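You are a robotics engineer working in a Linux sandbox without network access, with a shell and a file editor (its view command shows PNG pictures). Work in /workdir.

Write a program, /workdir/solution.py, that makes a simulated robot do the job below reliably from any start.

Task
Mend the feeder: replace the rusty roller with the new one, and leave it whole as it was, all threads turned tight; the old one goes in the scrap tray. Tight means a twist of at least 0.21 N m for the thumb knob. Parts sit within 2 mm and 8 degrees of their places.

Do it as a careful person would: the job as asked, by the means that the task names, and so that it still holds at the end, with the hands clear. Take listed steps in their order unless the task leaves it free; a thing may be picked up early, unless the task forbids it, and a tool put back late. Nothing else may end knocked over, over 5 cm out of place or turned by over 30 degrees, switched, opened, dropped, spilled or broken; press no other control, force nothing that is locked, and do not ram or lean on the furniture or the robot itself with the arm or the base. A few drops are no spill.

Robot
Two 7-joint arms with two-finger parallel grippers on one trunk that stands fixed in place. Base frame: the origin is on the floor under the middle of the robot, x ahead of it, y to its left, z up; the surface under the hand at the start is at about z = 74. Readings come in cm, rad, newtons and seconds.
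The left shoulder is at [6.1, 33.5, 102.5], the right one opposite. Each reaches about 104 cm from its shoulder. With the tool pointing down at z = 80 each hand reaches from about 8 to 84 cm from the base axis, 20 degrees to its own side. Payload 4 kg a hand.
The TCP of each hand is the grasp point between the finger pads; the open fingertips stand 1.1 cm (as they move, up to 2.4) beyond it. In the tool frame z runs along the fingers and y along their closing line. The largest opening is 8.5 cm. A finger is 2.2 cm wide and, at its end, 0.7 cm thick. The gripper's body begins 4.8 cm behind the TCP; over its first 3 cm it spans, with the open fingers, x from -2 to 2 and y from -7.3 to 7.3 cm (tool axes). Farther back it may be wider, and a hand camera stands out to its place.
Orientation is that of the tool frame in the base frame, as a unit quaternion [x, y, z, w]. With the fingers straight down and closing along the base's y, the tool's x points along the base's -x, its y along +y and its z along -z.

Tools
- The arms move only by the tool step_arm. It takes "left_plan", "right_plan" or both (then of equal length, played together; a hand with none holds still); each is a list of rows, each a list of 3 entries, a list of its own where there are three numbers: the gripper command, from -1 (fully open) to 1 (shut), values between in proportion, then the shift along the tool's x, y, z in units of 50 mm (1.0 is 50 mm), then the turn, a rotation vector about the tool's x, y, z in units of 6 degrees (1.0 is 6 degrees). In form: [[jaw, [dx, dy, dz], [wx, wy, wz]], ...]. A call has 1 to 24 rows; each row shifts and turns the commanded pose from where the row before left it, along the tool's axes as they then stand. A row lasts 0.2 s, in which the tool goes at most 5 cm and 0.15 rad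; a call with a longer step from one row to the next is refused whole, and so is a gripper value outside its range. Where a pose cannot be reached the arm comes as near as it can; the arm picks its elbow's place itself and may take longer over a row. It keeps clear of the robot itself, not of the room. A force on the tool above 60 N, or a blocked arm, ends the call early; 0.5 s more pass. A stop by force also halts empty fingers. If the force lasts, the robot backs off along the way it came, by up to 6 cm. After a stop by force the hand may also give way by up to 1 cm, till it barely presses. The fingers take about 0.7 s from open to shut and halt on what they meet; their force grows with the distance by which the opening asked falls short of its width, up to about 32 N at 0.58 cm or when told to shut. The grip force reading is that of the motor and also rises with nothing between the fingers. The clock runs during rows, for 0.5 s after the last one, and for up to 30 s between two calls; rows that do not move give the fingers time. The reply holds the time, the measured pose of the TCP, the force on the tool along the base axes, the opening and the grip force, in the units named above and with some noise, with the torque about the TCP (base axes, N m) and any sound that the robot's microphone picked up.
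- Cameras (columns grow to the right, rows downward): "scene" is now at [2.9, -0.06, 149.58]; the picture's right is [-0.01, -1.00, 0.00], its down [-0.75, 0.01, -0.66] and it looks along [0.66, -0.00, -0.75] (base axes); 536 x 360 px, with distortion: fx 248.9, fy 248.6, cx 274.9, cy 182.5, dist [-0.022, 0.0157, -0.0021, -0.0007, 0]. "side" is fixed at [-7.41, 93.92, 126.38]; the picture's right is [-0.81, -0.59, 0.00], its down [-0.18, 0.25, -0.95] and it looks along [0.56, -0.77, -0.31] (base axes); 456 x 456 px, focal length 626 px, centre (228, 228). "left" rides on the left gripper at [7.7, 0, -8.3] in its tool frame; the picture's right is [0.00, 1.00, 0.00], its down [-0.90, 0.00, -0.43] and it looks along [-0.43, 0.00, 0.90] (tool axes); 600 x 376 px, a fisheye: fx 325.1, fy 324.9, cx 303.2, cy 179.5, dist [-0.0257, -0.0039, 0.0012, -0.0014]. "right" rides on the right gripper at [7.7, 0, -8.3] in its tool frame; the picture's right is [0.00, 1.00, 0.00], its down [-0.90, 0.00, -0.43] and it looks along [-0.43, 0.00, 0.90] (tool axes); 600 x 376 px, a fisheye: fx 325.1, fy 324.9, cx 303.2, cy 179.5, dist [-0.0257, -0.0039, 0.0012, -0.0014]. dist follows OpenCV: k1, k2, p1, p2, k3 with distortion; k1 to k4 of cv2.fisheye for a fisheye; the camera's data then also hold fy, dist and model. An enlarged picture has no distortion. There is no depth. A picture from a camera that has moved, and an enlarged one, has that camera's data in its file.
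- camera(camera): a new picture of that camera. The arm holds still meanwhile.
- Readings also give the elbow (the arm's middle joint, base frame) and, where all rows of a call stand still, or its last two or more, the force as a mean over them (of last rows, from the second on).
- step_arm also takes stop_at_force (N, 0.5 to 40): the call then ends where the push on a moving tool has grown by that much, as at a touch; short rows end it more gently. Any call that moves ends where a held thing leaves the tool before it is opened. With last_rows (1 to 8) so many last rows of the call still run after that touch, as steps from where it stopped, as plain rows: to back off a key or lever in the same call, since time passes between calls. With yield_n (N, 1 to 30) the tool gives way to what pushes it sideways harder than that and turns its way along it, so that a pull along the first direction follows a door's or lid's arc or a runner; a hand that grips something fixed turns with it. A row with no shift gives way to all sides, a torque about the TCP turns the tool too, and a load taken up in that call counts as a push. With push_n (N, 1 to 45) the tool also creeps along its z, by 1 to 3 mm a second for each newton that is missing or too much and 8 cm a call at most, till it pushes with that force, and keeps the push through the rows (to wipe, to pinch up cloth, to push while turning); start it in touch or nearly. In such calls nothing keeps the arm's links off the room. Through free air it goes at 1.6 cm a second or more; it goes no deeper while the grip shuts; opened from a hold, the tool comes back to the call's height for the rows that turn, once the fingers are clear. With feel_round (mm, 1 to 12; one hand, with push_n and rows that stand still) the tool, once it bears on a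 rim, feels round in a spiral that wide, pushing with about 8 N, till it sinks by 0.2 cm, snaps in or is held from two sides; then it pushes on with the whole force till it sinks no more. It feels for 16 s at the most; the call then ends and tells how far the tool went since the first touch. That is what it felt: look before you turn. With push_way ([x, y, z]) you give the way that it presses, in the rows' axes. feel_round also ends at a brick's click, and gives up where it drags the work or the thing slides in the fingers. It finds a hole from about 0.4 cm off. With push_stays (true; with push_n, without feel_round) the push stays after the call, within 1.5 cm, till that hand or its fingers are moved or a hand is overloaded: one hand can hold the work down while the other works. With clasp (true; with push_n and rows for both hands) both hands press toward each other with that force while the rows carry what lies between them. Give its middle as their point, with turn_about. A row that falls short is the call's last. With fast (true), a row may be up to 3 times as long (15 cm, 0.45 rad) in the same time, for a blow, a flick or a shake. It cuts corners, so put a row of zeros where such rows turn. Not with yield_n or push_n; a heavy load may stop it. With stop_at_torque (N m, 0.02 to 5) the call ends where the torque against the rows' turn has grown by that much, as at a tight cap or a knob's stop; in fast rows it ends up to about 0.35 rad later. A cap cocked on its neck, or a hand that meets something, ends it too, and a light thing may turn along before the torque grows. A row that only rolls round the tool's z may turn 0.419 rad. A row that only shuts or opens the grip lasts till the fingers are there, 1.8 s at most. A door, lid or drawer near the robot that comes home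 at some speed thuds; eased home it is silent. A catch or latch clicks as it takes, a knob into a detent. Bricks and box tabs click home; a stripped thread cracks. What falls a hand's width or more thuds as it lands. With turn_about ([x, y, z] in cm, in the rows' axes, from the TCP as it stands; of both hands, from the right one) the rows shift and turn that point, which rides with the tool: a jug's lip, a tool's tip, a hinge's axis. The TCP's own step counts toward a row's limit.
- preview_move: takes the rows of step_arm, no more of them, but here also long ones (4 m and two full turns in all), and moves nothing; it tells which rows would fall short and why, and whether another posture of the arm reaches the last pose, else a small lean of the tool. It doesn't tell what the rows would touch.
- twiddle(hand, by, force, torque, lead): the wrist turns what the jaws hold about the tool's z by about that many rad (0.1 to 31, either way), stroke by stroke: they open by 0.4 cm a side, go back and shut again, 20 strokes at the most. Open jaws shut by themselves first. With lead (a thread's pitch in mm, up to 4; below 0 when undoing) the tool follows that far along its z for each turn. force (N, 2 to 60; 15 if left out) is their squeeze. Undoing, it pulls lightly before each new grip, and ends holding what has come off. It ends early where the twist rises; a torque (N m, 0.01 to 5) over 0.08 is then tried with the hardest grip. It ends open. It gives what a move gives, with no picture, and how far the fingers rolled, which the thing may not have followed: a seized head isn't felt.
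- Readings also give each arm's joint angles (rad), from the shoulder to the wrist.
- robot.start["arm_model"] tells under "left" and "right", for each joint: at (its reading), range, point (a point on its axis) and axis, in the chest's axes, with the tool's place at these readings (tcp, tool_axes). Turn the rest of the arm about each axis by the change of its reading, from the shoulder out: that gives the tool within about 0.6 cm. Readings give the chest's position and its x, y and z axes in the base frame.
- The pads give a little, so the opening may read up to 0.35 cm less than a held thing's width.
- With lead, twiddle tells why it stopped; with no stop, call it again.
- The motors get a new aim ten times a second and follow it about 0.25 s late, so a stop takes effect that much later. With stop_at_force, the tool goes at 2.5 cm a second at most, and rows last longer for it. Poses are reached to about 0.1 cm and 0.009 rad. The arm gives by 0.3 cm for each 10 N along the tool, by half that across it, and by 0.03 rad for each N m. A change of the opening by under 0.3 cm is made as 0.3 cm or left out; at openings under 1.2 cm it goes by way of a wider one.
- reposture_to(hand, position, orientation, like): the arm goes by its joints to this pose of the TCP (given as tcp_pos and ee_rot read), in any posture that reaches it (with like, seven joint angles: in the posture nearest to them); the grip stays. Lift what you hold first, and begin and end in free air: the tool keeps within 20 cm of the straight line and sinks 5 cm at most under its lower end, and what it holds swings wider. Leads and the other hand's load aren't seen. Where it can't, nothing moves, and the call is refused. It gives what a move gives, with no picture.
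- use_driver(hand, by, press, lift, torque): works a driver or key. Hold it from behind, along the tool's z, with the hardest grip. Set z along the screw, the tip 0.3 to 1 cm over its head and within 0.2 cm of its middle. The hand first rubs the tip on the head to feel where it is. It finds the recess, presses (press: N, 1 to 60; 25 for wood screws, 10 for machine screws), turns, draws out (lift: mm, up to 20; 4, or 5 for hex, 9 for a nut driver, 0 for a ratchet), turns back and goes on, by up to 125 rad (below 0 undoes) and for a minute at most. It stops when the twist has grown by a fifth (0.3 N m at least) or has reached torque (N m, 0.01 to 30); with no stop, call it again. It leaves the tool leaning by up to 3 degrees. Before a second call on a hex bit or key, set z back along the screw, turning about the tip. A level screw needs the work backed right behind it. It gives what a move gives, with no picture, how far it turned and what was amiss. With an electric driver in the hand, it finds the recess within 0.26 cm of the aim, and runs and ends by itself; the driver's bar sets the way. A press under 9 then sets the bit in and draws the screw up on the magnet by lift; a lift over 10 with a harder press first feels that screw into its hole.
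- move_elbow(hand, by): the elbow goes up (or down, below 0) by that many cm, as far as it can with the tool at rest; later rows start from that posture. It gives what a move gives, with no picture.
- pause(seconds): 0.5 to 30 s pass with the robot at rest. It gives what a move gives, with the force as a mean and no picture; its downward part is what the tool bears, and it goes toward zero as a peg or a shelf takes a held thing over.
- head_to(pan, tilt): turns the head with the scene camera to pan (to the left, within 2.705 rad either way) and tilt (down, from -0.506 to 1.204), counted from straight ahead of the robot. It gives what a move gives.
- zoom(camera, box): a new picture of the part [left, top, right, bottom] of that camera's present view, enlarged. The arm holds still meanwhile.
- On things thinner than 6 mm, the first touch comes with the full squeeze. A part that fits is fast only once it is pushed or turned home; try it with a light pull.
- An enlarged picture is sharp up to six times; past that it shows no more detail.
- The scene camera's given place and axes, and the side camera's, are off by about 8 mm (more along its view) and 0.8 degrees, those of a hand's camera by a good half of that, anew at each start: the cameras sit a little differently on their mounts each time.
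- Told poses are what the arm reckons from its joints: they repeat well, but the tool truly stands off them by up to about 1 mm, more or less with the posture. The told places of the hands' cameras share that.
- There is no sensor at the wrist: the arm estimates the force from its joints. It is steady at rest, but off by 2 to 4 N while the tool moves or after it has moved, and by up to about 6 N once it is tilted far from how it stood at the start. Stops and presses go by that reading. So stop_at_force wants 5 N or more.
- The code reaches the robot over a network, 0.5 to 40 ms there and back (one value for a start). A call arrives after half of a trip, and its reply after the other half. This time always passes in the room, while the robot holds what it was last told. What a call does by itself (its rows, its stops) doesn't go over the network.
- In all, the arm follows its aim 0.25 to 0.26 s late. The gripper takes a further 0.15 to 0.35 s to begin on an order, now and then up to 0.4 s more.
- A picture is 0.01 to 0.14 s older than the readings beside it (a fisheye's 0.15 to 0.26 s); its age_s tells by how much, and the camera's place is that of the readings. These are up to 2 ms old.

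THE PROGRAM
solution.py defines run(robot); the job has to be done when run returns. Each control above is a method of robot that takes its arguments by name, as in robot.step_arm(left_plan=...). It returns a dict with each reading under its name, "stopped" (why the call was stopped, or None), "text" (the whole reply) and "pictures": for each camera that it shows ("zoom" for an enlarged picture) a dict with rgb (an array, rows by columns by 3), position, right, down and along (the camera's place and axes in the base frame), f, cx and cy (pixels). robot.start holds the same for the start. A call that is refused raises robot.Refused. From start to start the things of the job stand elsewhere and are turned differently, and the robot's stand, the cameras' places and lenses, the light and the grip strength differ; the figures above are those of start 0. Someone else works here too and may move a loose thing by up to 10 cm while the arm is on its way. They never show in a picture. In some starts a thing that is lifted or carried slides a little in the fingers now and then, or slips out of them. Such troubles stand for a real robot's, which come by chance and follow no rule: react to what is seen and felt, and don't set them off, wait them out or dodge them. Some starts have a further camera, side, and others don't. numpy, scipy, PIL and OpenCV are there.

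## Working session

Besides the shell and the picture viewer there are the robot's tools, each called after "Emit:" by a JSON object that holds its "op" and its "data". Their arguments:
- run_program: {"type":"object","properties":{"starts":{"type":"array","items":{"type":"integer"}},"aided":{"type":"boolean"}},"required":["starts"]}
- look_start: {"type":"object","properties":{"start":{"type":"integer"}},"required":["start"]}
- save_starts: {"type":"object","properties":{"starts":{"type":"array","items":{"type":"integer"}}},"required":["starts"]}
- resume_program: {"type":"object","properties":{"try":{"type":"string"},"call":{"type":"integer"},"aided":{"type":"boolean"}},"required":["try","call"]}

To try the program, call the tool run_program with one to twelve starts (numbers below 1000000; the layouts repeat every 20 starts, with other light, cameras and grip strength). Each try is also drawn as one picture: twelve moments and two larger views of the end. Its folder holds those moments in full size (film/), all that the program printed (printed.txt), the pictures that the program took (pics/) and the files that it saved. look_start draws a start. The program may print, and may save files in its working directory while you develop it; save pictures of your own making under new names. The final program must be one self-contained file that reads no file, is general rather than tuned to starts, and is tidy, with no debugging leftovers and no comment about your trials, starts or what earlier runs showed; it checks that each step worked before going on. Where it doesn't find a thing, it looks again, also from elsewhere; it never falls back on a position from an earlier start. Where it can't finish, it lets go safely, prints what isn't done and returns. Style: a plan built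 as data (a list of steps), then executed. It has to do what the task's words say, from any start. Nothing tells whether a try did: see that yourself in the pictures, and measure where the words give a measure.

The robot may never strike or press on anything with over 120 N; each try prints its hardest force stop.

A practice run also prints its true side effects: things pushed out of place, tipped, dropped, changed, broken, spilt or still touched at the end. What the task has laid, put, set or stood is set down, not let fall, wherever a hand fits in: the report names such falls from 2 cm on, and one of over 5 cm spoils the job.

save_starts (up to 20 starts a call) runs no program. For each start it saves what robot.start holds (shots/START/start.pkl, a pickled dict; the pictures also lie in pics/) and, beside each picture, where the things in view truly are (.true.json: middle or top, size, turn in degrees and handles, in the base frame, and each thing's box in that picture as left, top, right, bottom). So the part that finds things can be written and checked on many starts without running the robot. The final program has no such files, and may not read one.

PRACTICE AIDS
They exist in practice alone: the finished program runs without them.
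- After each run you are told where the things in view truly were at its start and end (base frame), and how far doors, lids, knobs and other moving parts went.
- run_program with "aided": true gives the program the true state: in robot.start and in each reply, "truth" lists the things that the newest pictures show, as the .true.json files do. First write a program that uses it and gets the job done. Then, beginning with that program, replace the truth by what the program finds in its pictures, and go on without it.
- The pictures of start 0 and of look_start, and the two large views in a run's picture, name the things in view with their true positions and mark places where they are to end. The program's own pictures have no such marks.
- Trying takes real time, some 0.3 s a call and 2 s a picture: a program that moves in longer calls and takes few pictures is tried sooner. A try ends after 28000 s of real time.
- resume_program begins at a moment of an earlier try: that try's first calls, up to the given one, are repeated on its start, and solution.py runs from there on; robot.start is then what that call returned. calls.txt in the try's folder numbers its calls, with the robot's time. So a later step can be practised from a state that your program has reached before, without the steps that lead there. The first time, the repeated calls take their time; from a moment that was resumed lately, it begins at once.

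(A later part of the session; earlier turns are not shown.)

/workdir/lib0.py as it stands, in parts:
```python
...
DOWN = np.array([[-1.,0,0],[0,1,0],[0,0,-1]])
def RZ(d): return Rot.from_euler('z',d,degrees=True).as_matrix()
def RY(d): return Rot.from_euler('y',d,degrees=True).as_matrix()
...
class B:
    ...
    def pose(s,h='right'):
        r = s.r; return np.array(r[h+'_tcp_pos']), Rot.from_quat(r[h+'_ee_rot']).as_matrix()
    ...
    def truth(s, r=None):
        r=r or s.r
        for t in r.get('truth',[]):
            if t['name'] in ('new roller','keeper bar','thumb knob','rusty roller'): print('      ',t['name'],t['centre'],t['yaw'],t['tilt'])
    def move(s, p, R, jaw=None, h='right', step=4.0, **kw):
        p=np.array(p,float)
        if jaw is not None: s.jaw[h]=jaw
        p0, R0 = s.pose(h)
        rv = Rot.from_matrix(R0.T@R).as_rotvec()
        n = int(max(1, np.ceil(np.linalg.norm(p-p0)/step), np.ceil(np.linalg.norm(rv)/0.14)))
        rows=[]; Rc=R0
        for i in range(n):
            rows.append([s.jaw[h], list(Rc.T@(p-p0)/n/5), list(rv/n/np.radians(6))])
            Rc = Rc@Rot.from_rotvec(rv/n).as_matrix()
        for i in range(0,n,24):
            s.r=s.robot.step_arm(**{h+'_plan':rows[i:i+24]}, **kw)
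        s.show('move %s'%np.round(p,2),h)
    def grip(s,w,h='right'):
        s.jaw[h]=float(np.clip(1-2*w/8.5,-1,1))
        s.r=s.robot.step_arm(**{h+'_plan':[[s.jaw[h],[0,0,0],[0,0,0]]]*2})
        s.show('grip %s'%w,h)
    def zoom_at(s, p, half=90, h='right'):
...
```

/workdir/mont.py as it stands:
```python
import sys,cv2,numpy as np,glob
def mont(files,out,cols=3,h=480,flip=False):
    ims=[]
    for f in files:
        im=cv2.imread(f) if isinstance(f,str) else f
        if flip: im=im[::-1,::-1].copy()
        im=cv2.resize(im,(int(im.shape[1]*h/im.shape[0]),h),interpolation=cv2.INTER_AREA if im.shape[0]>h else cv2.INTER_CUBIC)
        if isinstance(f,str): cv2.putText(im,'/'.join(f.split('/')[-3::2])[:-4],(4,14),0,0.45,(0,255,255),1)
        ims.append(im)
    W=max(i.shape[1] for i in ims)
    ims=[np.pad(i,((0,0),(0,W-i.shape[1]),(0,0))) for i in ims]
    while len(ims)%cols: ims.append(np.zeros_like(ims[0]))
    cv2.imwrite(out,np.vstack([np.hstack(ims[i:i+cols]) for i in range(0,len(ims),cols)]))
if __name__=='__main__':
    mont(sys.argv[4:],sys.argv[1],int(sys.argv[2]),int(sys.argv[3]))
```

```bash
cd /workdir; head -c 7000 runs/004_start0/printed.txt | grep -v '>>' | grep -E 'pause|74.6|grip' ; grep '>>' runs/004_start0/printed.txt | head -3; tail -12 runs/004_start0/calls.txt; python3 mont.py v/a.png 3 450 runs/004_start0/pics/*zoom.png
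```

```text
grip 0.0 t 9.8 [49.96, -18.08, 81.93] [0.0, 1.0, -0.001, 0.001] F [-0.3, 0.3, -0.5] T [0.02, 0.08, -0.01] w 0.0 25.3 None
move [ 50.  -18.   74.6] t 13.2 [50.09, -17.97, 76.43] [0.0, 1.0, 0.002, 0.001] F [-1.0, -0.2, 1.1] T [0.0, 0.13, 0.16] w 0.0 24.0 stopped in row 10 (right hand): the force on the tool changed by as much as was asked; the commanded pose now lies on the row's line, as far along as the tool got
pause t 14.2 [50.09, -17.97, 76.43] [0.0, 1.0, 0.002, 0.001] F [-1.1, -0.4, 0.9] T [0.02, 0.1, 0.16] w 0.0 24.9 None
grip 2.4 t 16.2 [49.91, -17.97, 78.02] [0.0, 1.0, 0.002, -0.004] F [-0.8, 0.0, -2.1] T [-0.01, 0.23, 0.09] w 2.4 0.1 None
move [ 50.  -18.   74.6] t 19.0 [50.08, -18.01, 76.44] [0.0, 1.0, -0.003, 0.001] F [-0.2, -1.3, 1.6] T [0.14, 0.16, 0.07] w 2.4 0.1 stopped in row 7 (right hand): the force on the tool changed by as much as was asked; the commanded pose now lies on the row's line, as far along as the tool got
pause t 20.0 [50.11, -18.01, 76.44] [0.0, 1.0, -0.003, 0.001] F [0.0, -0.8, 1.0] T [0.12, 0.14, 0.06] w 2.4 0.0 None
grip 3.0 t 22.1 [49.97, -17.99, 78.02] [-0.001, 1.0, 0.003, 0.002] F [-0.9, -0.7, -1.6] T [0.21, -0.03, -0.12] w 3.0 0.0 None
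move [ 50.  -18.   74.6] t 25.1 [50.01, -18.02, 76.38] [0.0, 1.0, -0.001, 0.0] F [0.3, -0.5, 0.9] T [0.01, 0.17, 0.03] w 3.0 0.1 stopped in row 9 (right hand): the force on the tool changed by as much as was asked; the commanded pose now lies on the row's line, as far along as the tool got
pause t 26.1 [50.01, -18.02, 76.38] [0.0, 1.0, -0.001, 0.0] F [0.3, -0.6, 1.0] T [0.04, 0.17, 0.02] w 3.0 0.1 None
grip 4.0 t 28.1 [49.95, -17.97, 78.01] [0.0, 1.0, -0.001, 0.0] F [-0.3, -0.9, -1.2] T [0.05, 0.15, 0.0] w 4.01 0.0 None
move [ 50.  -18.   74.6] t 31.4 [50.04, -17.98, 76.32] [0.001, 1.0, 0.002, 0.001] F [-0.8, -0.2, 1.4] T [0.05, 0.12, 0.14] w 4.01 0.0 stopped in row 10 (right hand): the force on the tool changed by as much as was asked; the commanded pose now lies on the row's line, as far along as the tool got
pause t 32.4 [50.03, -18.0, 76.32] [0.001, 1.0, 0.002, 0.001] F [-1.0, -0.4, 1.3] T [0.05, 0.11, 0.14] w 4.01 0.1 None
grip 5.0 t 34.4 [49.97, -18.0, 77.99] [0.001, 1.0, -0.003, 0.0] F [-0.8, -0.1, -0.9] T [-0.15, 0.11, 0.01] w 4.99 0.1 None
move [ 50.  -18.   74.6] t 37.8 [50.01, -17.95, 76.15] [0.001, 1.0, 0.001, 0.0] F [-1.2, -0.3, 0.6] T [0.02, 0.21, 0.04] w 4.99 0.0 stopped in row 11 (right hand): the force on the tool changed by as much as was asked; the commanded pose now lies on the row's line, as far along as the tool got
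pause t 38.9 [50.01, -17.97, 76.15] [0.0, 1.0, 0.002, 0.0] F [-1.1, -0.1, 0.5] T [0.01, 0.19, 0.05] w 4.99 0.0 None
grip 6.0 t 41.0 [49.94, -18.03, 78.0] [-0.001, 1.0, -0.002, 0.001] F [0.5, 0.6, -0.5] T [-0.01, 0.22, 0.18] w 6.0 0.1 None
move [ 50.  -18.   74.6] t 44.5 [50.04, -17.95, 75.94] [0.0, 1.0, 0.0, 0.0] F [-0.5, 0.3, 1.1] T [-0.14, -0.04, 0.1] w 6.0 0.4 stopped in row 12 (right hand): the force on the tool changed by as much as was asked; the commanded pose now lies on the row's line, as far along as the tool got
pause t 45.6 [50.06, -17.94, 75.95] [0.0, 1.0, 0.001, 0.0] F [-0.3, 0.3, 1.3] T [-0.14, -0.01, 0.1] w 6.0 0.1 None
grip 8.5 t 47.6 [50.03, -18.06, 77.97] [0.0, 1.0, 0.001, 0.001] F [1.0, -0.7, -2.0] T [0.08, 0.16, 0.1] w 8.47 0.1 None
move [ 50.  -18.   74.6] t 52.5 [49.97, -17.97, 75.15] [0.0, 1.0, -0.002, -0.002] F [0.1, -1.3, 1.4] T [0.23, 0.21, 0.01] w 8.52 0.1 stopped in row 18 (right hand): the force on the tool changed by as much as was asked; the commanded pose now lies on the row's line, as far along as the tool got
pause t 53.6 [49.98, -17.96, 75.15] [0.0, 1.0, -0.002, -0.002] F [0.3, -1.2, 1.1] T [0.21, 0.23, 0.01] w 8.52 0.6 None
    >> stopped in row 10 (right hand): the force on the tool changed by as much as was asked; the commanded pose now lies on the row's line, as far along as the tool got
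    >> stopped in row 7 (right hand): the force on the tool changed by as much as was asked; the commanded pose now lies on the row's line, as far along as the tool got
    >> stopped in row 9 (right hand): the force on the tool changed by as much as was asked; the commanded pose now lies on the row's line, as far along as the tool got
39 57.5 s step_arm
40 59.0 s step_arm
41 59.9 s step_arm
42 59.9 s zoom
43 61.3 s step_arm
44 61.3 s zoom
45 131.1 s twiddle
46 131.2 s zoom
47 200.8 s twiddle
48 200.8 s zoom
49 268.1 s twiddle
50 268.1 s zoom
```

View /workdir/v/a.png

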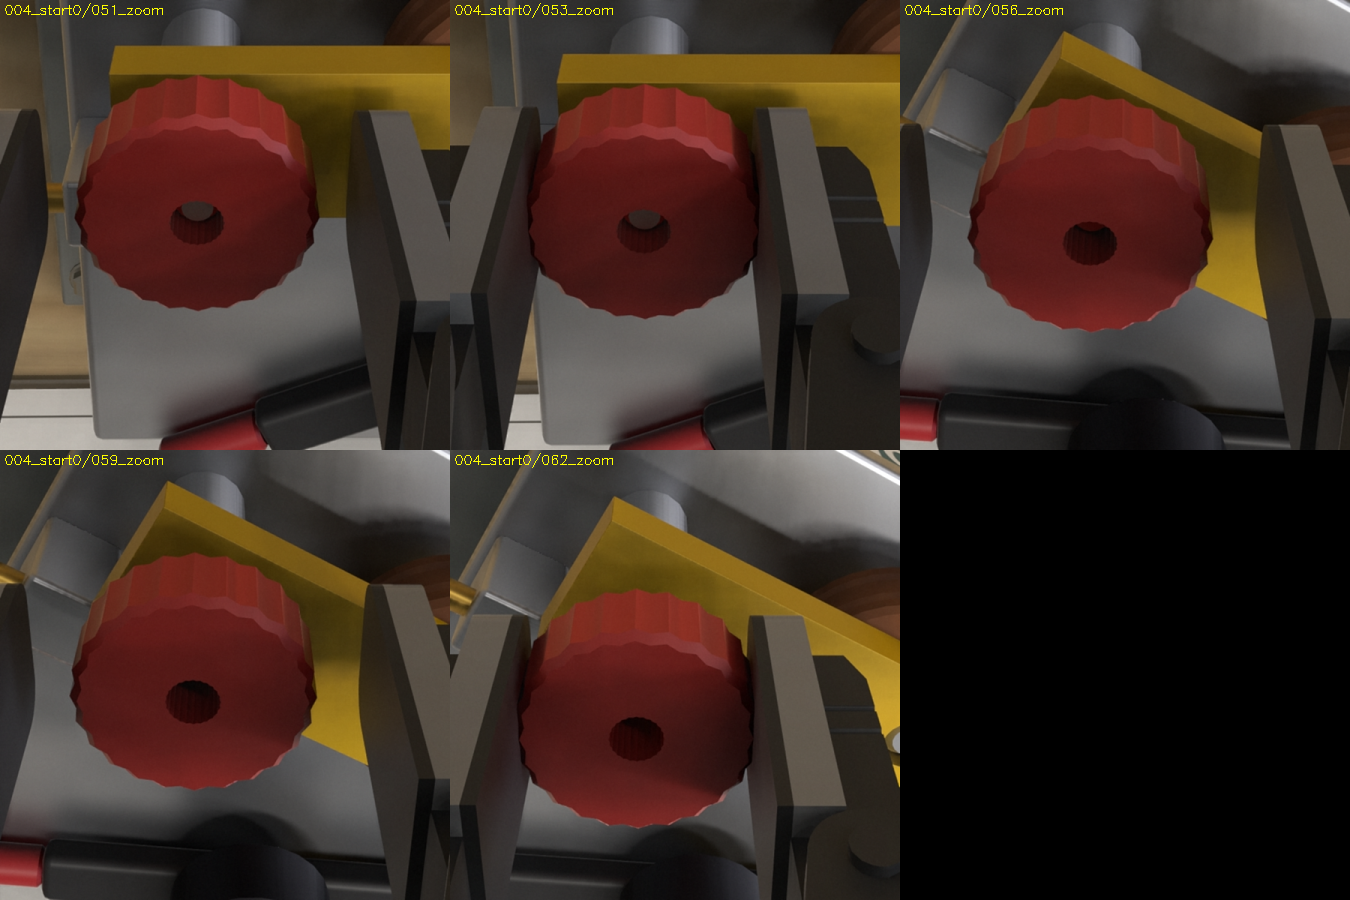

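```bash
cd /workdir && cat lib0.py > solution.py; cat >> solution.py <<'EOF'
def run(robot):
    b=B(robot); b.jaw['right']=1
    c=np.array([61.3,-1.0,81.3])
    p,R=b.pose()
    b.move(p+[0,0,2.5],R)
    b.zoom_at([61.3,-5.8,83],70)
    b.move([48,-22,88], DOWN)
    b.move([48,-22,77.5], DOWN)
    b.move([48,-22,76.0], DOWN, step=0.15, stop_at_force=6)
    b.grip(4.2)
    b.move([48,-22,82], DOWN)
    b.truth(b.zoom_at([48,-22,75],50))
    b.move([48,-22,90], DOWN)
    b.move(c+[0,0,9], DOWN)
    b.truth(b.zoom_at(c,130))
    Rb=RZ(90)@DOWN
    b.move(c+[0,0,9], Rb)
    b.truth(b.zoom_at(c,130))
    b.grip(3.6)
    b.move([61.3,-1,83.4], Rb)
    b.zoom_at(c,150)
    b.grip(0)
    b.truth(b.zoom_at(c,150))
    b.move([61.3,-1,86.4], Rb, step=0.5, stop_at_force=20)
    b.truth(b.zoom_at(c+[0,0,3],180))
    robot.camera(camera='right')
    b.move([48,-5,88], Rb)
    b.move([48,-5,77.5], Rb)
    b.move([48,-5,76.0], Rb, step=0.15, stop_at_force=6)
    b.grip(3.6)
    b.move([48,-5,84], Rb)
    b.truth(b.zoom_at([48,-5,74.8],130))
    b.move([48,-5,90], DOWN)
    b.move(c+[0,0,9], DOWN)
    b.truth(b.zoom_at(c,130))
    b.zoom_at(c,50)
    b.grip(5.0)
    b.move([61.3,-1,81.7], DOWN)
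    b.zoom_at(c,90)
    b.grip(0)
    b.truth(b.zoom_at(c,90))
    b.move([61.3,-1,85.7], DOWN, step=0.5, stop_at_force=30)
    b.truth(b.zoom_at(c+[0,0,2],100))
    b.move([64.3,-1,86.7], DOWN)
    b.truth(b.zoom_at(c+[0,0,-1],50))
    b.truth(b.zoom_at(c+[0,0,-1],140))
    b.move([61.3,-1,92], DOWN)
    b.truth(b.zoom_at(c+[0,0,-1],50))
    b.truth(b.zoom_at(c+[0,0,-1],140))
    b.move(c+[-12,0,8], RY(-30)@DOWN)
    b.move(c+[-8,0,2], RY(-45)@DOWN)
    b.zoom_at(c,120)
    b.zoom_at(c+[0,-4.8,0],50)
    b.zoom_at(c+[0,0,-1],50)
    b.zoom_at(c+[0,4.8,0],50)
EOF
```

```text
(no output)
```

Emit:
{"op": "resume_program", "data": {"try": "runs/004_start0", "call": 50, "aided": true}}

```text
start 0: the program ran to its end; ended at 333 s after 53 calls; force stops 0; side effects: none; picture: runs/005_start0/film.png
truly, at the start (base frame, cm): new roller middle [77.4, -18.7, 74.7], turned 84.0 degrees; keeper bar middle [61.3, -1.0, 81.3], turned -90.0 degrees; thumb knob middle [61.3, -5.8, 82.5], turned -90.0 degrees; rusty roller middle [61.3, -1.0, 80.1], turned -90.0 degrees; scrap tray top [63.1, 25.0, 74.4], turned -90.0 degrees; scrap tray middle [63.1, 25.0, 75.4], turned -90.0 degrees
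truly, at the end (base frame, cm): new roller middle [77.4, -18.7, 74.7], turned 84.0 degrees; keeper bar middle [61.3, -0.9, 81.3], turned -90.0 degrees; thumb knob middle [48.0, -21.9, 74.8], turned -90.0 degrees; rusty roller middle [61.3, -1.0, 80.1], turned -90.0 degrees; scrap tray top [63.1, 25.0, 74.4], turned -90.0 degrees; scrap tray middle [63.1, 25.0, 75.4], turned -90.0 degrees; leaflet middle [83.3, 7.9, 87.3], turned -90.0 degrees; drilled pipe middle [58.6, 47.5, 77.4], turned -90.0 degrees; clamp strap middle [69.0, 40.0, 74.5], turned -90.0 degrees
r [61.3, -1.0, 81.3] -90.0 0
       thumb knob [48.0, -21.9, 74.8] -90.0 0
       rusty roller [61.3, -1.0, 80.1] -90.0 0
grip 5.0 t 318.1 [61.22, -1.01, 90.29] [-0.003, 1.0, 0.0, -0.003] F [-0.6, -1.8, 0.1] T [0.32, 0.03, 0.04] w 4.99 0.1 None
move [61.3 -1.  81.7] t 320.4 [61.37, -0.94, 83.69] [-0.001, 1.0, -0.001, 0.003] F [-6.4, -3.5, 28.2] T [-0.25, 0.11, -0.23] w 5.45 10.3 None
grip 0 t 326.1 [61.56, -1.1, 84.16] [0.002, 1.0, 0.003, 0.004] F [-4.2, -6.9, 34.4] T [-0.01, 0.52, 0.05] w 0.29 7.8 None
       new roller [77.4, -18.7, 74.7] 84.0 0
       keeper bar [61.3, -0.9, 81.3] -90.0 0
       thumb knob [48.0, -21.9, 74.8] -90.0 0
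       rusty roller [61.3, -1.0, 80.1] -90.0 0
move [61.3 -1.  85.7] t 327.7 [61.51, -1.0, 84.13] [0.001, 1.0, -0.004, 0.002] F [3.9, -0.5, 12.2] T [-0.03, 0.06, 0.02] w 0.0 1.8 None
       new roller [77.4, -18.7, 74.7] 84.0 0
       keeper bar [61.3, -0.9, 81.3] -90.0 0
       thumb knob [48.0, -21.9, 74.8] -90.0 0
       rusty roller [61.3, -1.0, 80.1] -90.0 0
move [64.3 -1.  86.7] t 328.6 [63.92, -0.94, 85.75] [-0.001, 1.0, 0.0, -0.003] F [-0.1, -1.1, -0.4] T [-0.02, 0.09, 0.2] w 0.0 17.9 stopped in row 1 (right hand): the held thing left the tool; the commanded pose is now the measured one
    >> stopped in row 1 (right hand): the held thing left the tool; the commanded pose is now the measured one
       new roller [77.4, -18.7, 74.7] 84.0 0
       keeper bar [61.3, -0.9, 81.3] -90.0 0
       thumb knob [48.0, -21.9, 74.8] -90.0 0
       rusty roller [61.3, -1.0, 80.1] -90.0 0
       new roller [77.4, -18.7, 74.7] 84.0 0
       keeper bar [61.3, -0.9, 81.3] -90.0 0
       thumb knob [48.0, -21.9, 74.8] -90.0 0
       rusty roller [61.3, -1.0, 80.1] -90.0 0
move [61.3 -1.  92. ] t 330.3 [61.3, -1.05, 91.9] [-0.001, 1.0, 0.0, 0.0] F [-1.6, -0.8, -0.6] T [0.02, -0.07, 0.11] w 0.0 25.9 None
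       new roller [77.4, -18.7, 74.7] 84.0 0
       keeper bar [61.3, -0.9, 81.3] -90.0 0
       thumb knob [48.0, -21.9, 74.8] -90.0 0
       rusty roller [61.3, -1.0, 80.1] -90.0 0
       new roller [77.4, -18.7, 74.7] 84.0 0
       keeper bar [61.3, -0.9, 81.3] -90.0 0
       thumb knob [48.0, -21.9, 74.8] -90.0 0
       rusty roller [61.3, -1.0, 80.1] -90.0 0
move [49.3 -1.  89.3] t 332.0 [49.27, -0.96, 89.38] [0.001, 0.965, 0.001, 0.262] F [0.6, -0.5, -1.7] T [0.04, 0.11, 0.06] w 0.0 25.9 None
move [53.3 -1.  83.3] t 332.9 [53.22, -0.96, 83.22] [-0.002, 0.925, -0.003, 0.38] F [-0.2, -0.4, 0.0] T [0.15, 0.03, 0.18] w 0.0 25.5 None
```

```bash
cd /workdir && grep -vE 'new roller|rusty roller' runs/005_start0/printed.txt | head -60 | cut -c1-250; python3 mont.py v/a.png 4 400 $(ls runs/005_start0/pics/*zoom.png | tail -21 | head -12)
```

```text
move [61.32 -5.85 87.97] t 268.8 [61.37, -5.9, 87.99] [-0.255, 0.967, 0.003, 0.001] F [0.8, 0.2, -2.0] T [-0.05, 0.35, 0.06] w 3.0 31.1 None
move [ 48. -22.  88.] t 271.3 [48.08, -21.96, 87.93] [-0.003, 1.0, 0.001, -0.001] F [-0.9, 0.4, -2.6] T [-0.07, 0.07, 0.07] w 3.0 31.6 None
move [ 48.  -22.   77.5] t 273.2 [48.0, -22.11, 77.5] [0.002, 1.0, 0.001, 0.002] F [0.3, 0.6, 0.2] T [-0.06, 0.18, 0.22] w 3.0 31.3 None
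move [ 48. -22.  76.] t 275.7 [48.06, -22.01, 76.65] [0.0, 1.0, -0.001, 0.001] F [0.5, -0.8, -0.2] T [0.14, 0.39, 0.22] w 3.0 31.9 stopped in row 10 (right hand): the force on the tool changed by as much as was asked; the commanded pose now lies on t
    >> stopped in row 10 (right hand): the force on the tool changed by as much as was asked; the commanded pose now lies on the row's line, as far along as the tool got
grip 4.2 t 277.0 [48.06, -22.0, 76.66] [0.0, 1.0, -0.001, 0.001] F [0.5, -0.5, -0.7] T [0.12, 0.39, 0.22] w 4.15 0.0 None
move [ 48. -22.  82.] t 278.1 [47.97, -22.08, 82.02] [0.0, 1.0, -0.001, -0.003] F [-0.5, 0.5, -0.7] T [-0.05, 0.18, -0.06] w 4.15 0.1 None
       keeper bar [61.3, -1.0, 81.3] -90.0 0
       thumb knob [48.0, -21.9, 74.8] -90.0 0
move [ 48. -22.  90.] t 279.1 [47.99, -21.95, 89.97] [0.0, 1.0, 0.0, 0.001] F [0.4, -0.9, -1.6] T [0.03, 0.34, -0.19] w 4.15 0.1 None
move [61.3 -1.  90.3] t 281.1 [61.27, -1.0, 90.25] [0.0, 1.0, -0.002, -0.001] F [-0.5, -1.2, -0.5] T [-0.02, 0.03, 0.11] w 4.15 0.0 None
       keeper bar [61.3, -1.0, 81.3] -90.0 0
       thumb knob [48.0, -21.9, 74.8] -90.0 0
move [61.3 -1.  90.3] t 284.1 [61.28, -1.06, 90.24] [-0.472, 0.882, 0.002, 0.001] F [-1.1, -0.5, 0.3] T [0.03, 0.03, 0.12] w 4.15 0.0 None
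    >> right hand out of reach, approached as far as the arm can: row 8 (row 8: joint 7 at its end (1 is at the shoulder); short by 0.0 cm and 0.07 rad)
       keeper bar [61.3, -1.0, 81.3] -90.0 0
       thumb knob [48.0, -21.9, 74.8] -90.0 0
grip 3.6 t 285.4 [61.28, -1.05, 90.36] [-0.472, 0.882, 0.002, 0.001] F [-1.4, 0.0, -0.4] T [0.0, -0.01, 0.06] w 3.67 0.1 None
move [61.3 -1.  83.4] t 286.1 [61.19, -1.1, 90.15] [-0.472, 0.882, 0.002, 0.001] F [-0.5, -1.4, -0.7] T [0.23, 0.07, 0.03] w 3.67 0.1 None
    >> right hand out of reach, approached as far as the arm can: row 1 (row 1: joint 7 at its end (1 is at the shoulder); short by 1.3 cm and 0.122 rad)
grip 0 t 287.7 [61.2, -1.11, 90.15] [-0.472, 0.882, 0.002, 0.001] F [-0.2, -1.0, -0.9] T [0.17, 0.13, 0.06] w 0.0 25.6 None
       keeper bar [61.3, -1.0, 81.3] -90.0 0
       thumb knob [48.0, -21.9, 74.8] -90.0 0
move [61.3 -1.  86.4] t 288.4 [61.24, -1.14, 90.1] [-0.475, 0.88, 0.002, 0.002] F [-0.9, -1.0, -1.1] T [0.12, 0.08, 0.08] w 0.0 25.6 None
    >> right hand out of reach, approached as far as the arm can: row 1 (row 1: joint 7 at its end (1 is at the shoulder); short by 0.4 cm and 0.07 rad)
       keeper bar [61.3, -1.0, 81.3] -90.0 0
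       thumb knob [48.0, -21.9, 74.8] -90.0 0
move [48. -5. 88.] t 289.5 [58.56, -2.08, 89.67] [-0.52, 0.854, 0.001, 0.001] F [0.9, 0.2, -1.0] T [0.06, 0.19, 0.18] w 0.0 25.5 None
    >> right hand out of reach, approached as far as the arm can: row 2 (row 2: joint 7 at its end (1 is at the shoulder); short by 2.7 cm and 0.122 rad)
move [48.  -5.  77.5] t 290.6 [55.74, -2.98, 86.32] [-0.571, 0.821, 0.002, 0.001] F [0.4, 1.5, -0.6] T [-0.28, 0.33, 0.1] w 0.0 25.4 None
    >> right hand out of reach, approached as far as the arm can: row 2 (row 2: joint 7 at its end (1 is at the shoulder); short by 2.1 cm and 0.07 rad)
move [48. -5. 76.] t 310.3 [48.92, -6.33, 76.41] [-0.661, 0.75, 0.004, -0.004] F [1.9, 0.6, 4.6] T [0.05, 0.17, 0.05] w 0.0 26.1 None
grip 3.6 t 312.0 [48.92, -6.35, 76.41] [-0.661, 0.75, 0.004, -0.004] F [0.8, -0.2, -0.6] T [0.02, 0.31, 0.07] w 3.6 0.1 None
move [48. -5. 84.] t 312.7 [48.92, -6.35, 76.41] [-0.661, 0.75, 0.004, -0.004] F [0.5, -0.3, -0.5] T [0.02, 0.28, 0.07] w 3.6 0.1 None
    >> right hand out of reach, approached as far as the arm can: row 1 (row 1: joint 7 at its end (1 is at the shoulder); short by 3.6 cm and 0.07 rad)
       keeper bar [61.3, -1.0, 81.3] -90.0 0
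       thumb knob [48.0, -21.9, 74.8] -90.0 0
move [48. -5. 90.] t 315.4 [48.03, -4.97, 89.94] [0.002, 1.0, 0.001, 0.002] F [-0.9, -0.3, -0.8] T [0.1, -0.08, -0.07] w 3.6 0.0 None
move [61.3 -1.  90.3] t 316.8 [61.2, -0.98, 90.26] [0.0, 1.0, 0.0, -0.005] F [-1.7, -1.9, 0.0] T [0.38, -0.04, 0.07] w 3.6 0.1 None
       keeper bar [61.3, -1.0, 81.3] -90.0 0
       thumb knob [48.0, -21.9, 74.8] -90.0 0
grip 5.0 t 318.1 [61.22, -1.01, 90.29] [-0.003, 1.0, 0.0, -0.003] F [-0.6, -1.8, 0.1] T [0.32, 0.03, 0.04] w 4.99 0.1 None
move [61.3 -1.  81.7] t 320.4 [61.37, -0.94, 83.69] [-0.001, 1.0, -0.001, 0.003] F [-6.4, -3.5, 28.2] T [-0.25, 0.11, -0.23] w 5.45 10.3 None
grip 0 t 326.1 [61.56, -1.1, 84.16] [0.002, 1.0, 0.003, 0.004] F [-4.2, -6.9, 34.4] T [-0.01, 0.52, 0.05] w 0.29 7.8 None
       keeper bar [61.3, -0.9, 81.3] -90.0 0
       thumb knob [48.0, -21.9, 74.8] -90.0 0
move [61.3 -1.  85.7] t 327.7 [61.51, -1.0, 84.13] [0.001, 1.0, -0.004, 0.002] F [3.9, -0.5, 12.2] T [-0.03, 0.06, 0.02] w 0.0 1.8 None
       keeper bar [61.3, -0.9, 81.3] -90.0 0
       thumb knob [48.0, -21.9, 74.8] -90.0 0
move [64.3 -1.  86.7] t 328.6 [63.92, -0.94, 85.75] [-0.001, 1.0, 0.0, -0.003] F [-0.1, -1.1, -0.4] T [-0.02, 0.09, 0.2] w 0.0 17.9 stopped in row 1 (right hand): the held thing left the tool; the commanded pose is now the measured one
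    >> stopped in row 1 (right hand): the held thing left the tool; the commanded pose is now the measured one
       keeper bar [61.3, -0.9, 81.3] -90.0 0
       thumb knob [48.0, -21.9, 74.8] -90.0 0
       keeper bar [61.3, -0.9, 81.3] -90.0 0
       thumb knob [48.0, -21.9, 74.8] -90.0 0
move [61.3 -1.  92. ] t 330.3 [61.3, -1.05, 91.9] [-0.001, 1.0, 0.0, 0.0] F [-1.6, -0.8, -0.6] T [0.02, -0.07, 0.11] w 0.0 25.9 None
       keeper bar [61.3, -0.9, 81.3] -90.0 0
       thumb knob [48.0, -21.9, 74.8] -90.0 0
       keeper bar [61.3, -0.9, 81.3] -90.0 0
       thumb knob [48.0, -21.9, 74.8] -90.0 0
```

View /workdir/v/a.png

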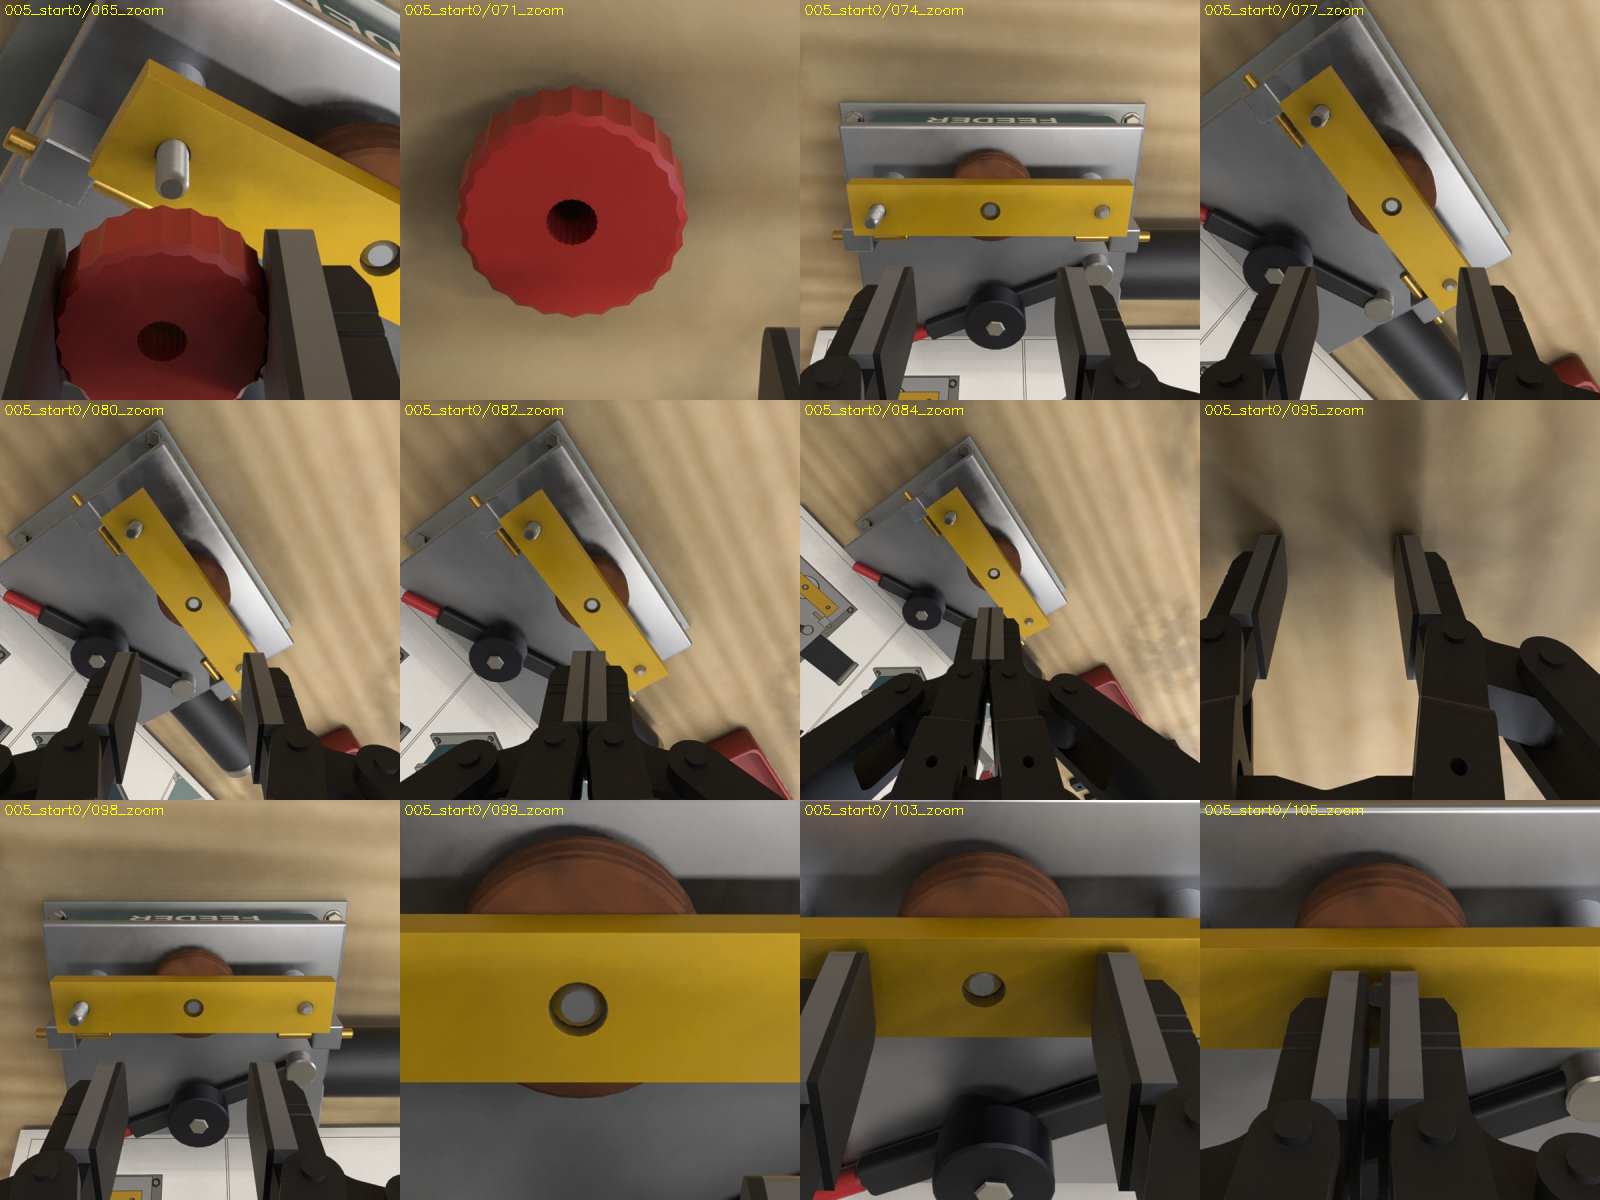

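```bash
cd /workdir && sed -i "s/        s.show('move %s'%np.round(p,2),h)/        s.show('move %s'%np.round(p,2),h)\n        if 'out of reach' in s.r['text']: raise SystemExit('reach')/" lib0.py && cat lib0.py > solution.py; cat >> solution.py <<'EOF'
def run(robot):
    b=B(robot); b.jaw['right']=0
    c=np.array([61.3,-1.0,81.3])
    Rb=RZ(-90)@DOWN
    b.move(c+[0,0,9], Rb)
    b.truth(b.zoom_at(c,130))
    b.grip(3.6)
    b.move([61.3,-1,83.4], Rb)
    b.zoom_at(c,150)
    b.grip(0)
    b.truth(b.zoom_at(c,150))
    b.move([61.3,-1,86.4], Rb, step=0.5, stop_at_force=20)
    b.truth(b.zoom_at(c+[0,0,3],180))
    robot.camera(camera='right')
    b.move([48,-5,88], Rb)
    b.move([48,-5,77.5], Rb)
    b.move([48,-5,76.0], Rb, step=0.15, stop_at_force=6)
    b.grip(3.6)
    b.move([48,-5,84], Rb)
    b.truth(b.zoom_at([48,-5,74.8],130))
    b.move([48,-5,90], DOWN)
    b.move(c+[0,0,9], DOWN)
    b.truth(b.zoom_at(c,130))
    b.zoom_at(c,50)
    b.grip(5.0)
    b.move([61.3,-1,81.7], DOWN)
    b.zoom_at(c,90)
    b.grip(0)
    b.truth(b.zoom_at(c,90))
    b.move([61.3,-1,85.7], DOWN, step=0.5, stop_at_force=30)
    b.truth(b.zoom_at(c+[0,0,2],100))
    b.move([64.3,-1,86.7], DOWN)
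    b.truth(b.zoom_at(c+[0,0,-1],50))
    b.truth(b.zoom_at(c+[0,0,-1],140))
    b.move([61.3,-1,92], DOWN)
    b.truth(b.zoom_at(c+[0,0,-1],50))
    b.truth(b.zoom_at(c+[0,0,-1],140))
    b.move(c+[-12,0,8], RY(-30)@DOWN)
    b.move(c+[-8,0,2], RY(-45)@DOWN)
    b.zoom_at(c,120)
    b.zoom_at(c+[0,-4.8,0],50)
    b.zoom_at(c+[0,0,-1],50)
    b.zoom_at(c+[0,4.8,0],50)
EOF
sed -n 48,66p runs/005_start0/calls.txt
```

```text
48 200.8 s zoom
49 268.1 s twiddle
50 268.1 s zoom
51 268.8 s step_arm
52 268.8 s zoom
53 271.3 s step_arm
54 273.2 s step_arm
55 275.7 s step_arm
56 277.0 s step_arm
57 278.1 s step_arm
58 278.1 s zoom
59 279.1 s step_arm
60 281.1 s step_arm
61 281.1 s zoom
62 284.1 s step_arm
63 284.1 s zoom
64 285.4 s step_arm
65 286.1 s step_arm
66 286.2 s zoom
```

Emit:
{"op": "resume_program", "data": {"try": "runs/005_start0", "call": 61, "aided": true}}

```text
start 0: the program ran to its end; ended at 314 s after 39 calls; force stops 0; side effects: wd worn is still touched; picture: runs/006_start0/film.png
truly, at the start (base frame, cm): new roller middle [77.4, -18.7, 74.7], turned 84.0 degrees; keeper bar middle [61.3, -1.0, 81.3], turned -90.0 degrees; thumb knob middle [61.3, -5.8, 82.5], turned -90.0 degrees; rusty roller middle [61.3, -1.0, 80.1], turned -90.0 degrees; scrap tray top [63.1, 25.0, 74.4], turned -90.0 degrees; scrap tray middle [63.1, 25.0, 75.4], turned -90.0 degrees
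truly, at the end (base frame, cm): new roller middle [77.4, -18.7, 74.7], turned 84.0 degrees; keeper bar middle [47.9, -4.9, 74.4], turned -90.0 degrees; thumb knob middle [48.0, -21.9, 74.8], turned -90.0 degrees; rusty roller middle [54.4, -1.0, 82.0], turned -90.0 degrees; scrap tray top [63.1, 25.0, 74.4], turned -90.0 degrees; scrap tray middle [63.1, 25.0, 75.4], turned -90.0 degrees; leaflet middle [83.3, 7.9, 87.3], turned -90.0 degrees; drilled pipe middle [58.6, 47.5, 77.4], turned -90.0 degrees; clamp strap middle [69.0, 40.0, 74.5], turned -90.0 degrees
.55 0.0 None
move [61.3 -1.  90.3] t 301.8 [61.31, -0.94, 90.21] [0.001, 1.0, 0.0, -0.003] F [-1.5, -1.5, -0.4] T [0.21, 0.04, 0.09] w 3.55 0.0 None
       new roller [77.4, -18.7, 74.7] 84.0 0
       keeper bar [47.9, -4.9, 74.4] -90.0 0
       thumb knob [48.0, -21.9, 74.8] -90.0 0
       rusty roller [61.3, -1.0, 80.1] -90.0 0
grip 5.0 t 303.2 [61.27, -1.03, 90.19] [0.0, 1.0, 0.0, -0.003] F [-1.4, -1.4, -0.9] T [0.21, 0.11, 0.12] w 4.97 0.0 None
move [61.3 -1.  81.7] t 304.3 [61.34, -0.96, 81.77] [0.0, 1.0, -0.001, 0.002] F [-0.5, -1.0, 0.6] T [0.03, 0.1, -0.11] w 4.97 0.0 None
grip 0 t 306.3 [61.3, -0.96, 81.76] [0.0, 1.0, -0.001, 0.002] F [-0.4, -0.7, 0.2] T [0.01, 0.13, -0.1] w 4.01 31.2 None
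       new roller [77.4, -18.7, 74.7] 84.0 0
       keeper bar [47.9, -4.9, 74.4] -90.0 0
       thumb knob [48.0, -21.9, 74.8] -90.0 0
       rusty roller [61.3, -1.0, 80.1] -90.0 0
move [61.3 -1.  85.7] t 308.4 [61.29, -1.04, 85.69] [0.0, 1.0, 0.0, -0.002] F [0.5, -0.2, -2.3] T [-0.07, 0.14, -0.08] w 4.01 31.6 None
       new roller [77.4, -18.7, 74.7] 84.0 0
       keeper bar [47.9, -4.9, 74.4] -90.0 0
       thumb knob [48.0, -21.9, 74.8] -90.0 0
       rusty roller [61.3, -1.0, 84.0] -90.0 1
move [64.3 -1.  86.7] t 309.3 [64.29, -0.99, 86.66] [-0.001, 1.0, 0.0, -0.001] F [-0.6, -0.2, -1.6] T [0.04, 0.21, 0.04] w 4.01 32.0 None
       new roller [77.4, -18.7, 74.7] 84.0 0
       keeper bar [47.9, -4.9, 74.4] -90.0 0
       thumb knob [48.0, -21.9, 74.8] -90.0 0
       rusty roller [64.3, -1.0, 85.0] -90.0 0
       new roller [77.4, -18.7, 74.7] 84.0 0
       keeper bar [47.9, -4.9, 74.4] -90.0 0
       thumb knob [48.0, -21.9, 74.8] -90.0 0
       rusty roller [64.3, -1.0, 85.0] -90.0 0
move [61.3 -1.  92. ] t 310.3 [61.35, -1.14, 92.05] [-0.001, 1.0, 0.001, 0.002] F [-0.7, -0.6, -2.5] T [0.03, 0.04, -0.12] w 4.01 31.5 None
       new roller [77.4, -18.7, 74.7] 84.0 0
       keeper bar [47.9, -4.9, 74.4] -90.0 0
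       thumb knob [48.0, -21.9, 74.8] -90.0 0
       rusty roller [61.4, -1.1, 90.4] -90.0 0
       new roller [77.4, -18.7, 74.7] 84.0 0
       keeper bar [47.9, -4.9, 74.4] -90.0 0
       thumb knob [48.0, -21.9, 74.8] -90.0 0
       rusty roller [61.4, -1.1, 90.4] -90.0 0
move [49.3 -1.  89.3] t 312.1 [49.24, -0.9, 89.29] [0.002, 0.966, -0.001, 0.258] F [0.1, -1.3, -1.0] T [0.14, 0.29, 0.12] w 4.01 31.7 None
move [53.3 -1.  83.3] t 313.6 [53.32, -0.87, 83.25] [0.002, 0.924, 0.002, 0.383] F [-0.5, 1.6, -0.3] T [-0.21, 0.15, -0.16] w 4.01 31.1 None
```

```bash
cd /workdir && ls runs/006_start0/pics/*zoom.png | tail -20 | xargs -n1 basename | tr '\n' ' '; F=($(ls runs/006_start0/pics/*zoom.png | tail -18)); python3 mont.py v/a.png 3 500 ${F[@]:0:9};  python3 mont.py v/b.png 3 500 ${F[@]:9:9}; cat runs/006_start0/calls.txt | tail -42 | tr '\n' ';'
```

```text
076_zoom.png 079_zoom.png 082_zoom.png 084_zoom.png 086_zoom.png 093_zoom.png 097_zoom.png 098_zoom.png 101_zoom.png 103_zoom.png 105_zoom.png 107_zoom.png 108_zoom.png 110_zoom.png 111_zoom.png 114_zoom.png 115_zoom.png 116_zoom.png 117_zoom.png 59 279.1 s step_arm;60 281.1 s step_arm;61 281.1 s zoom;62 284.0 s step_arm;63 284.0 s zoom;64 285.3 s step_arm;65 286.3 s step_arm;66 286.3 s zoom;67 287.6 s step_arm;68 287.6 s zoom;69 289.6 s step_arm;70 289.6 s zoom;71 289.6 s camera;72 290.9 s step_arm;73 292.0 s step_arm;74 294.6 s step_arm;75 295.9 s step_arm;76 297.5 s step_arm;77 297.6 s zoom;78 300.5 s step_arm;79 301.8 s step_arm;80 301.8 s zoom;81 301.8 s zoom;82 303.2 s step_arm;83 304.3 s step_arm;84 304.3 s zoom;85 306.3 s step_arm;86 306.3 s zoom;87 308.4 s step_arm;88 308.5 s zoom;89 309.3 s step_arm;90 309.4 s zoom;91 309.4 s zoom;92 310.3 s step_arm;93 310.3 s zoom;94 310.4 s zoom;95 312.1 s step_arm;96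 313.6 s step_arm;97 313.6 s zoom;98 313.7 s zoom;99 313.7 s zoom;100 313.7 s zoom;
```

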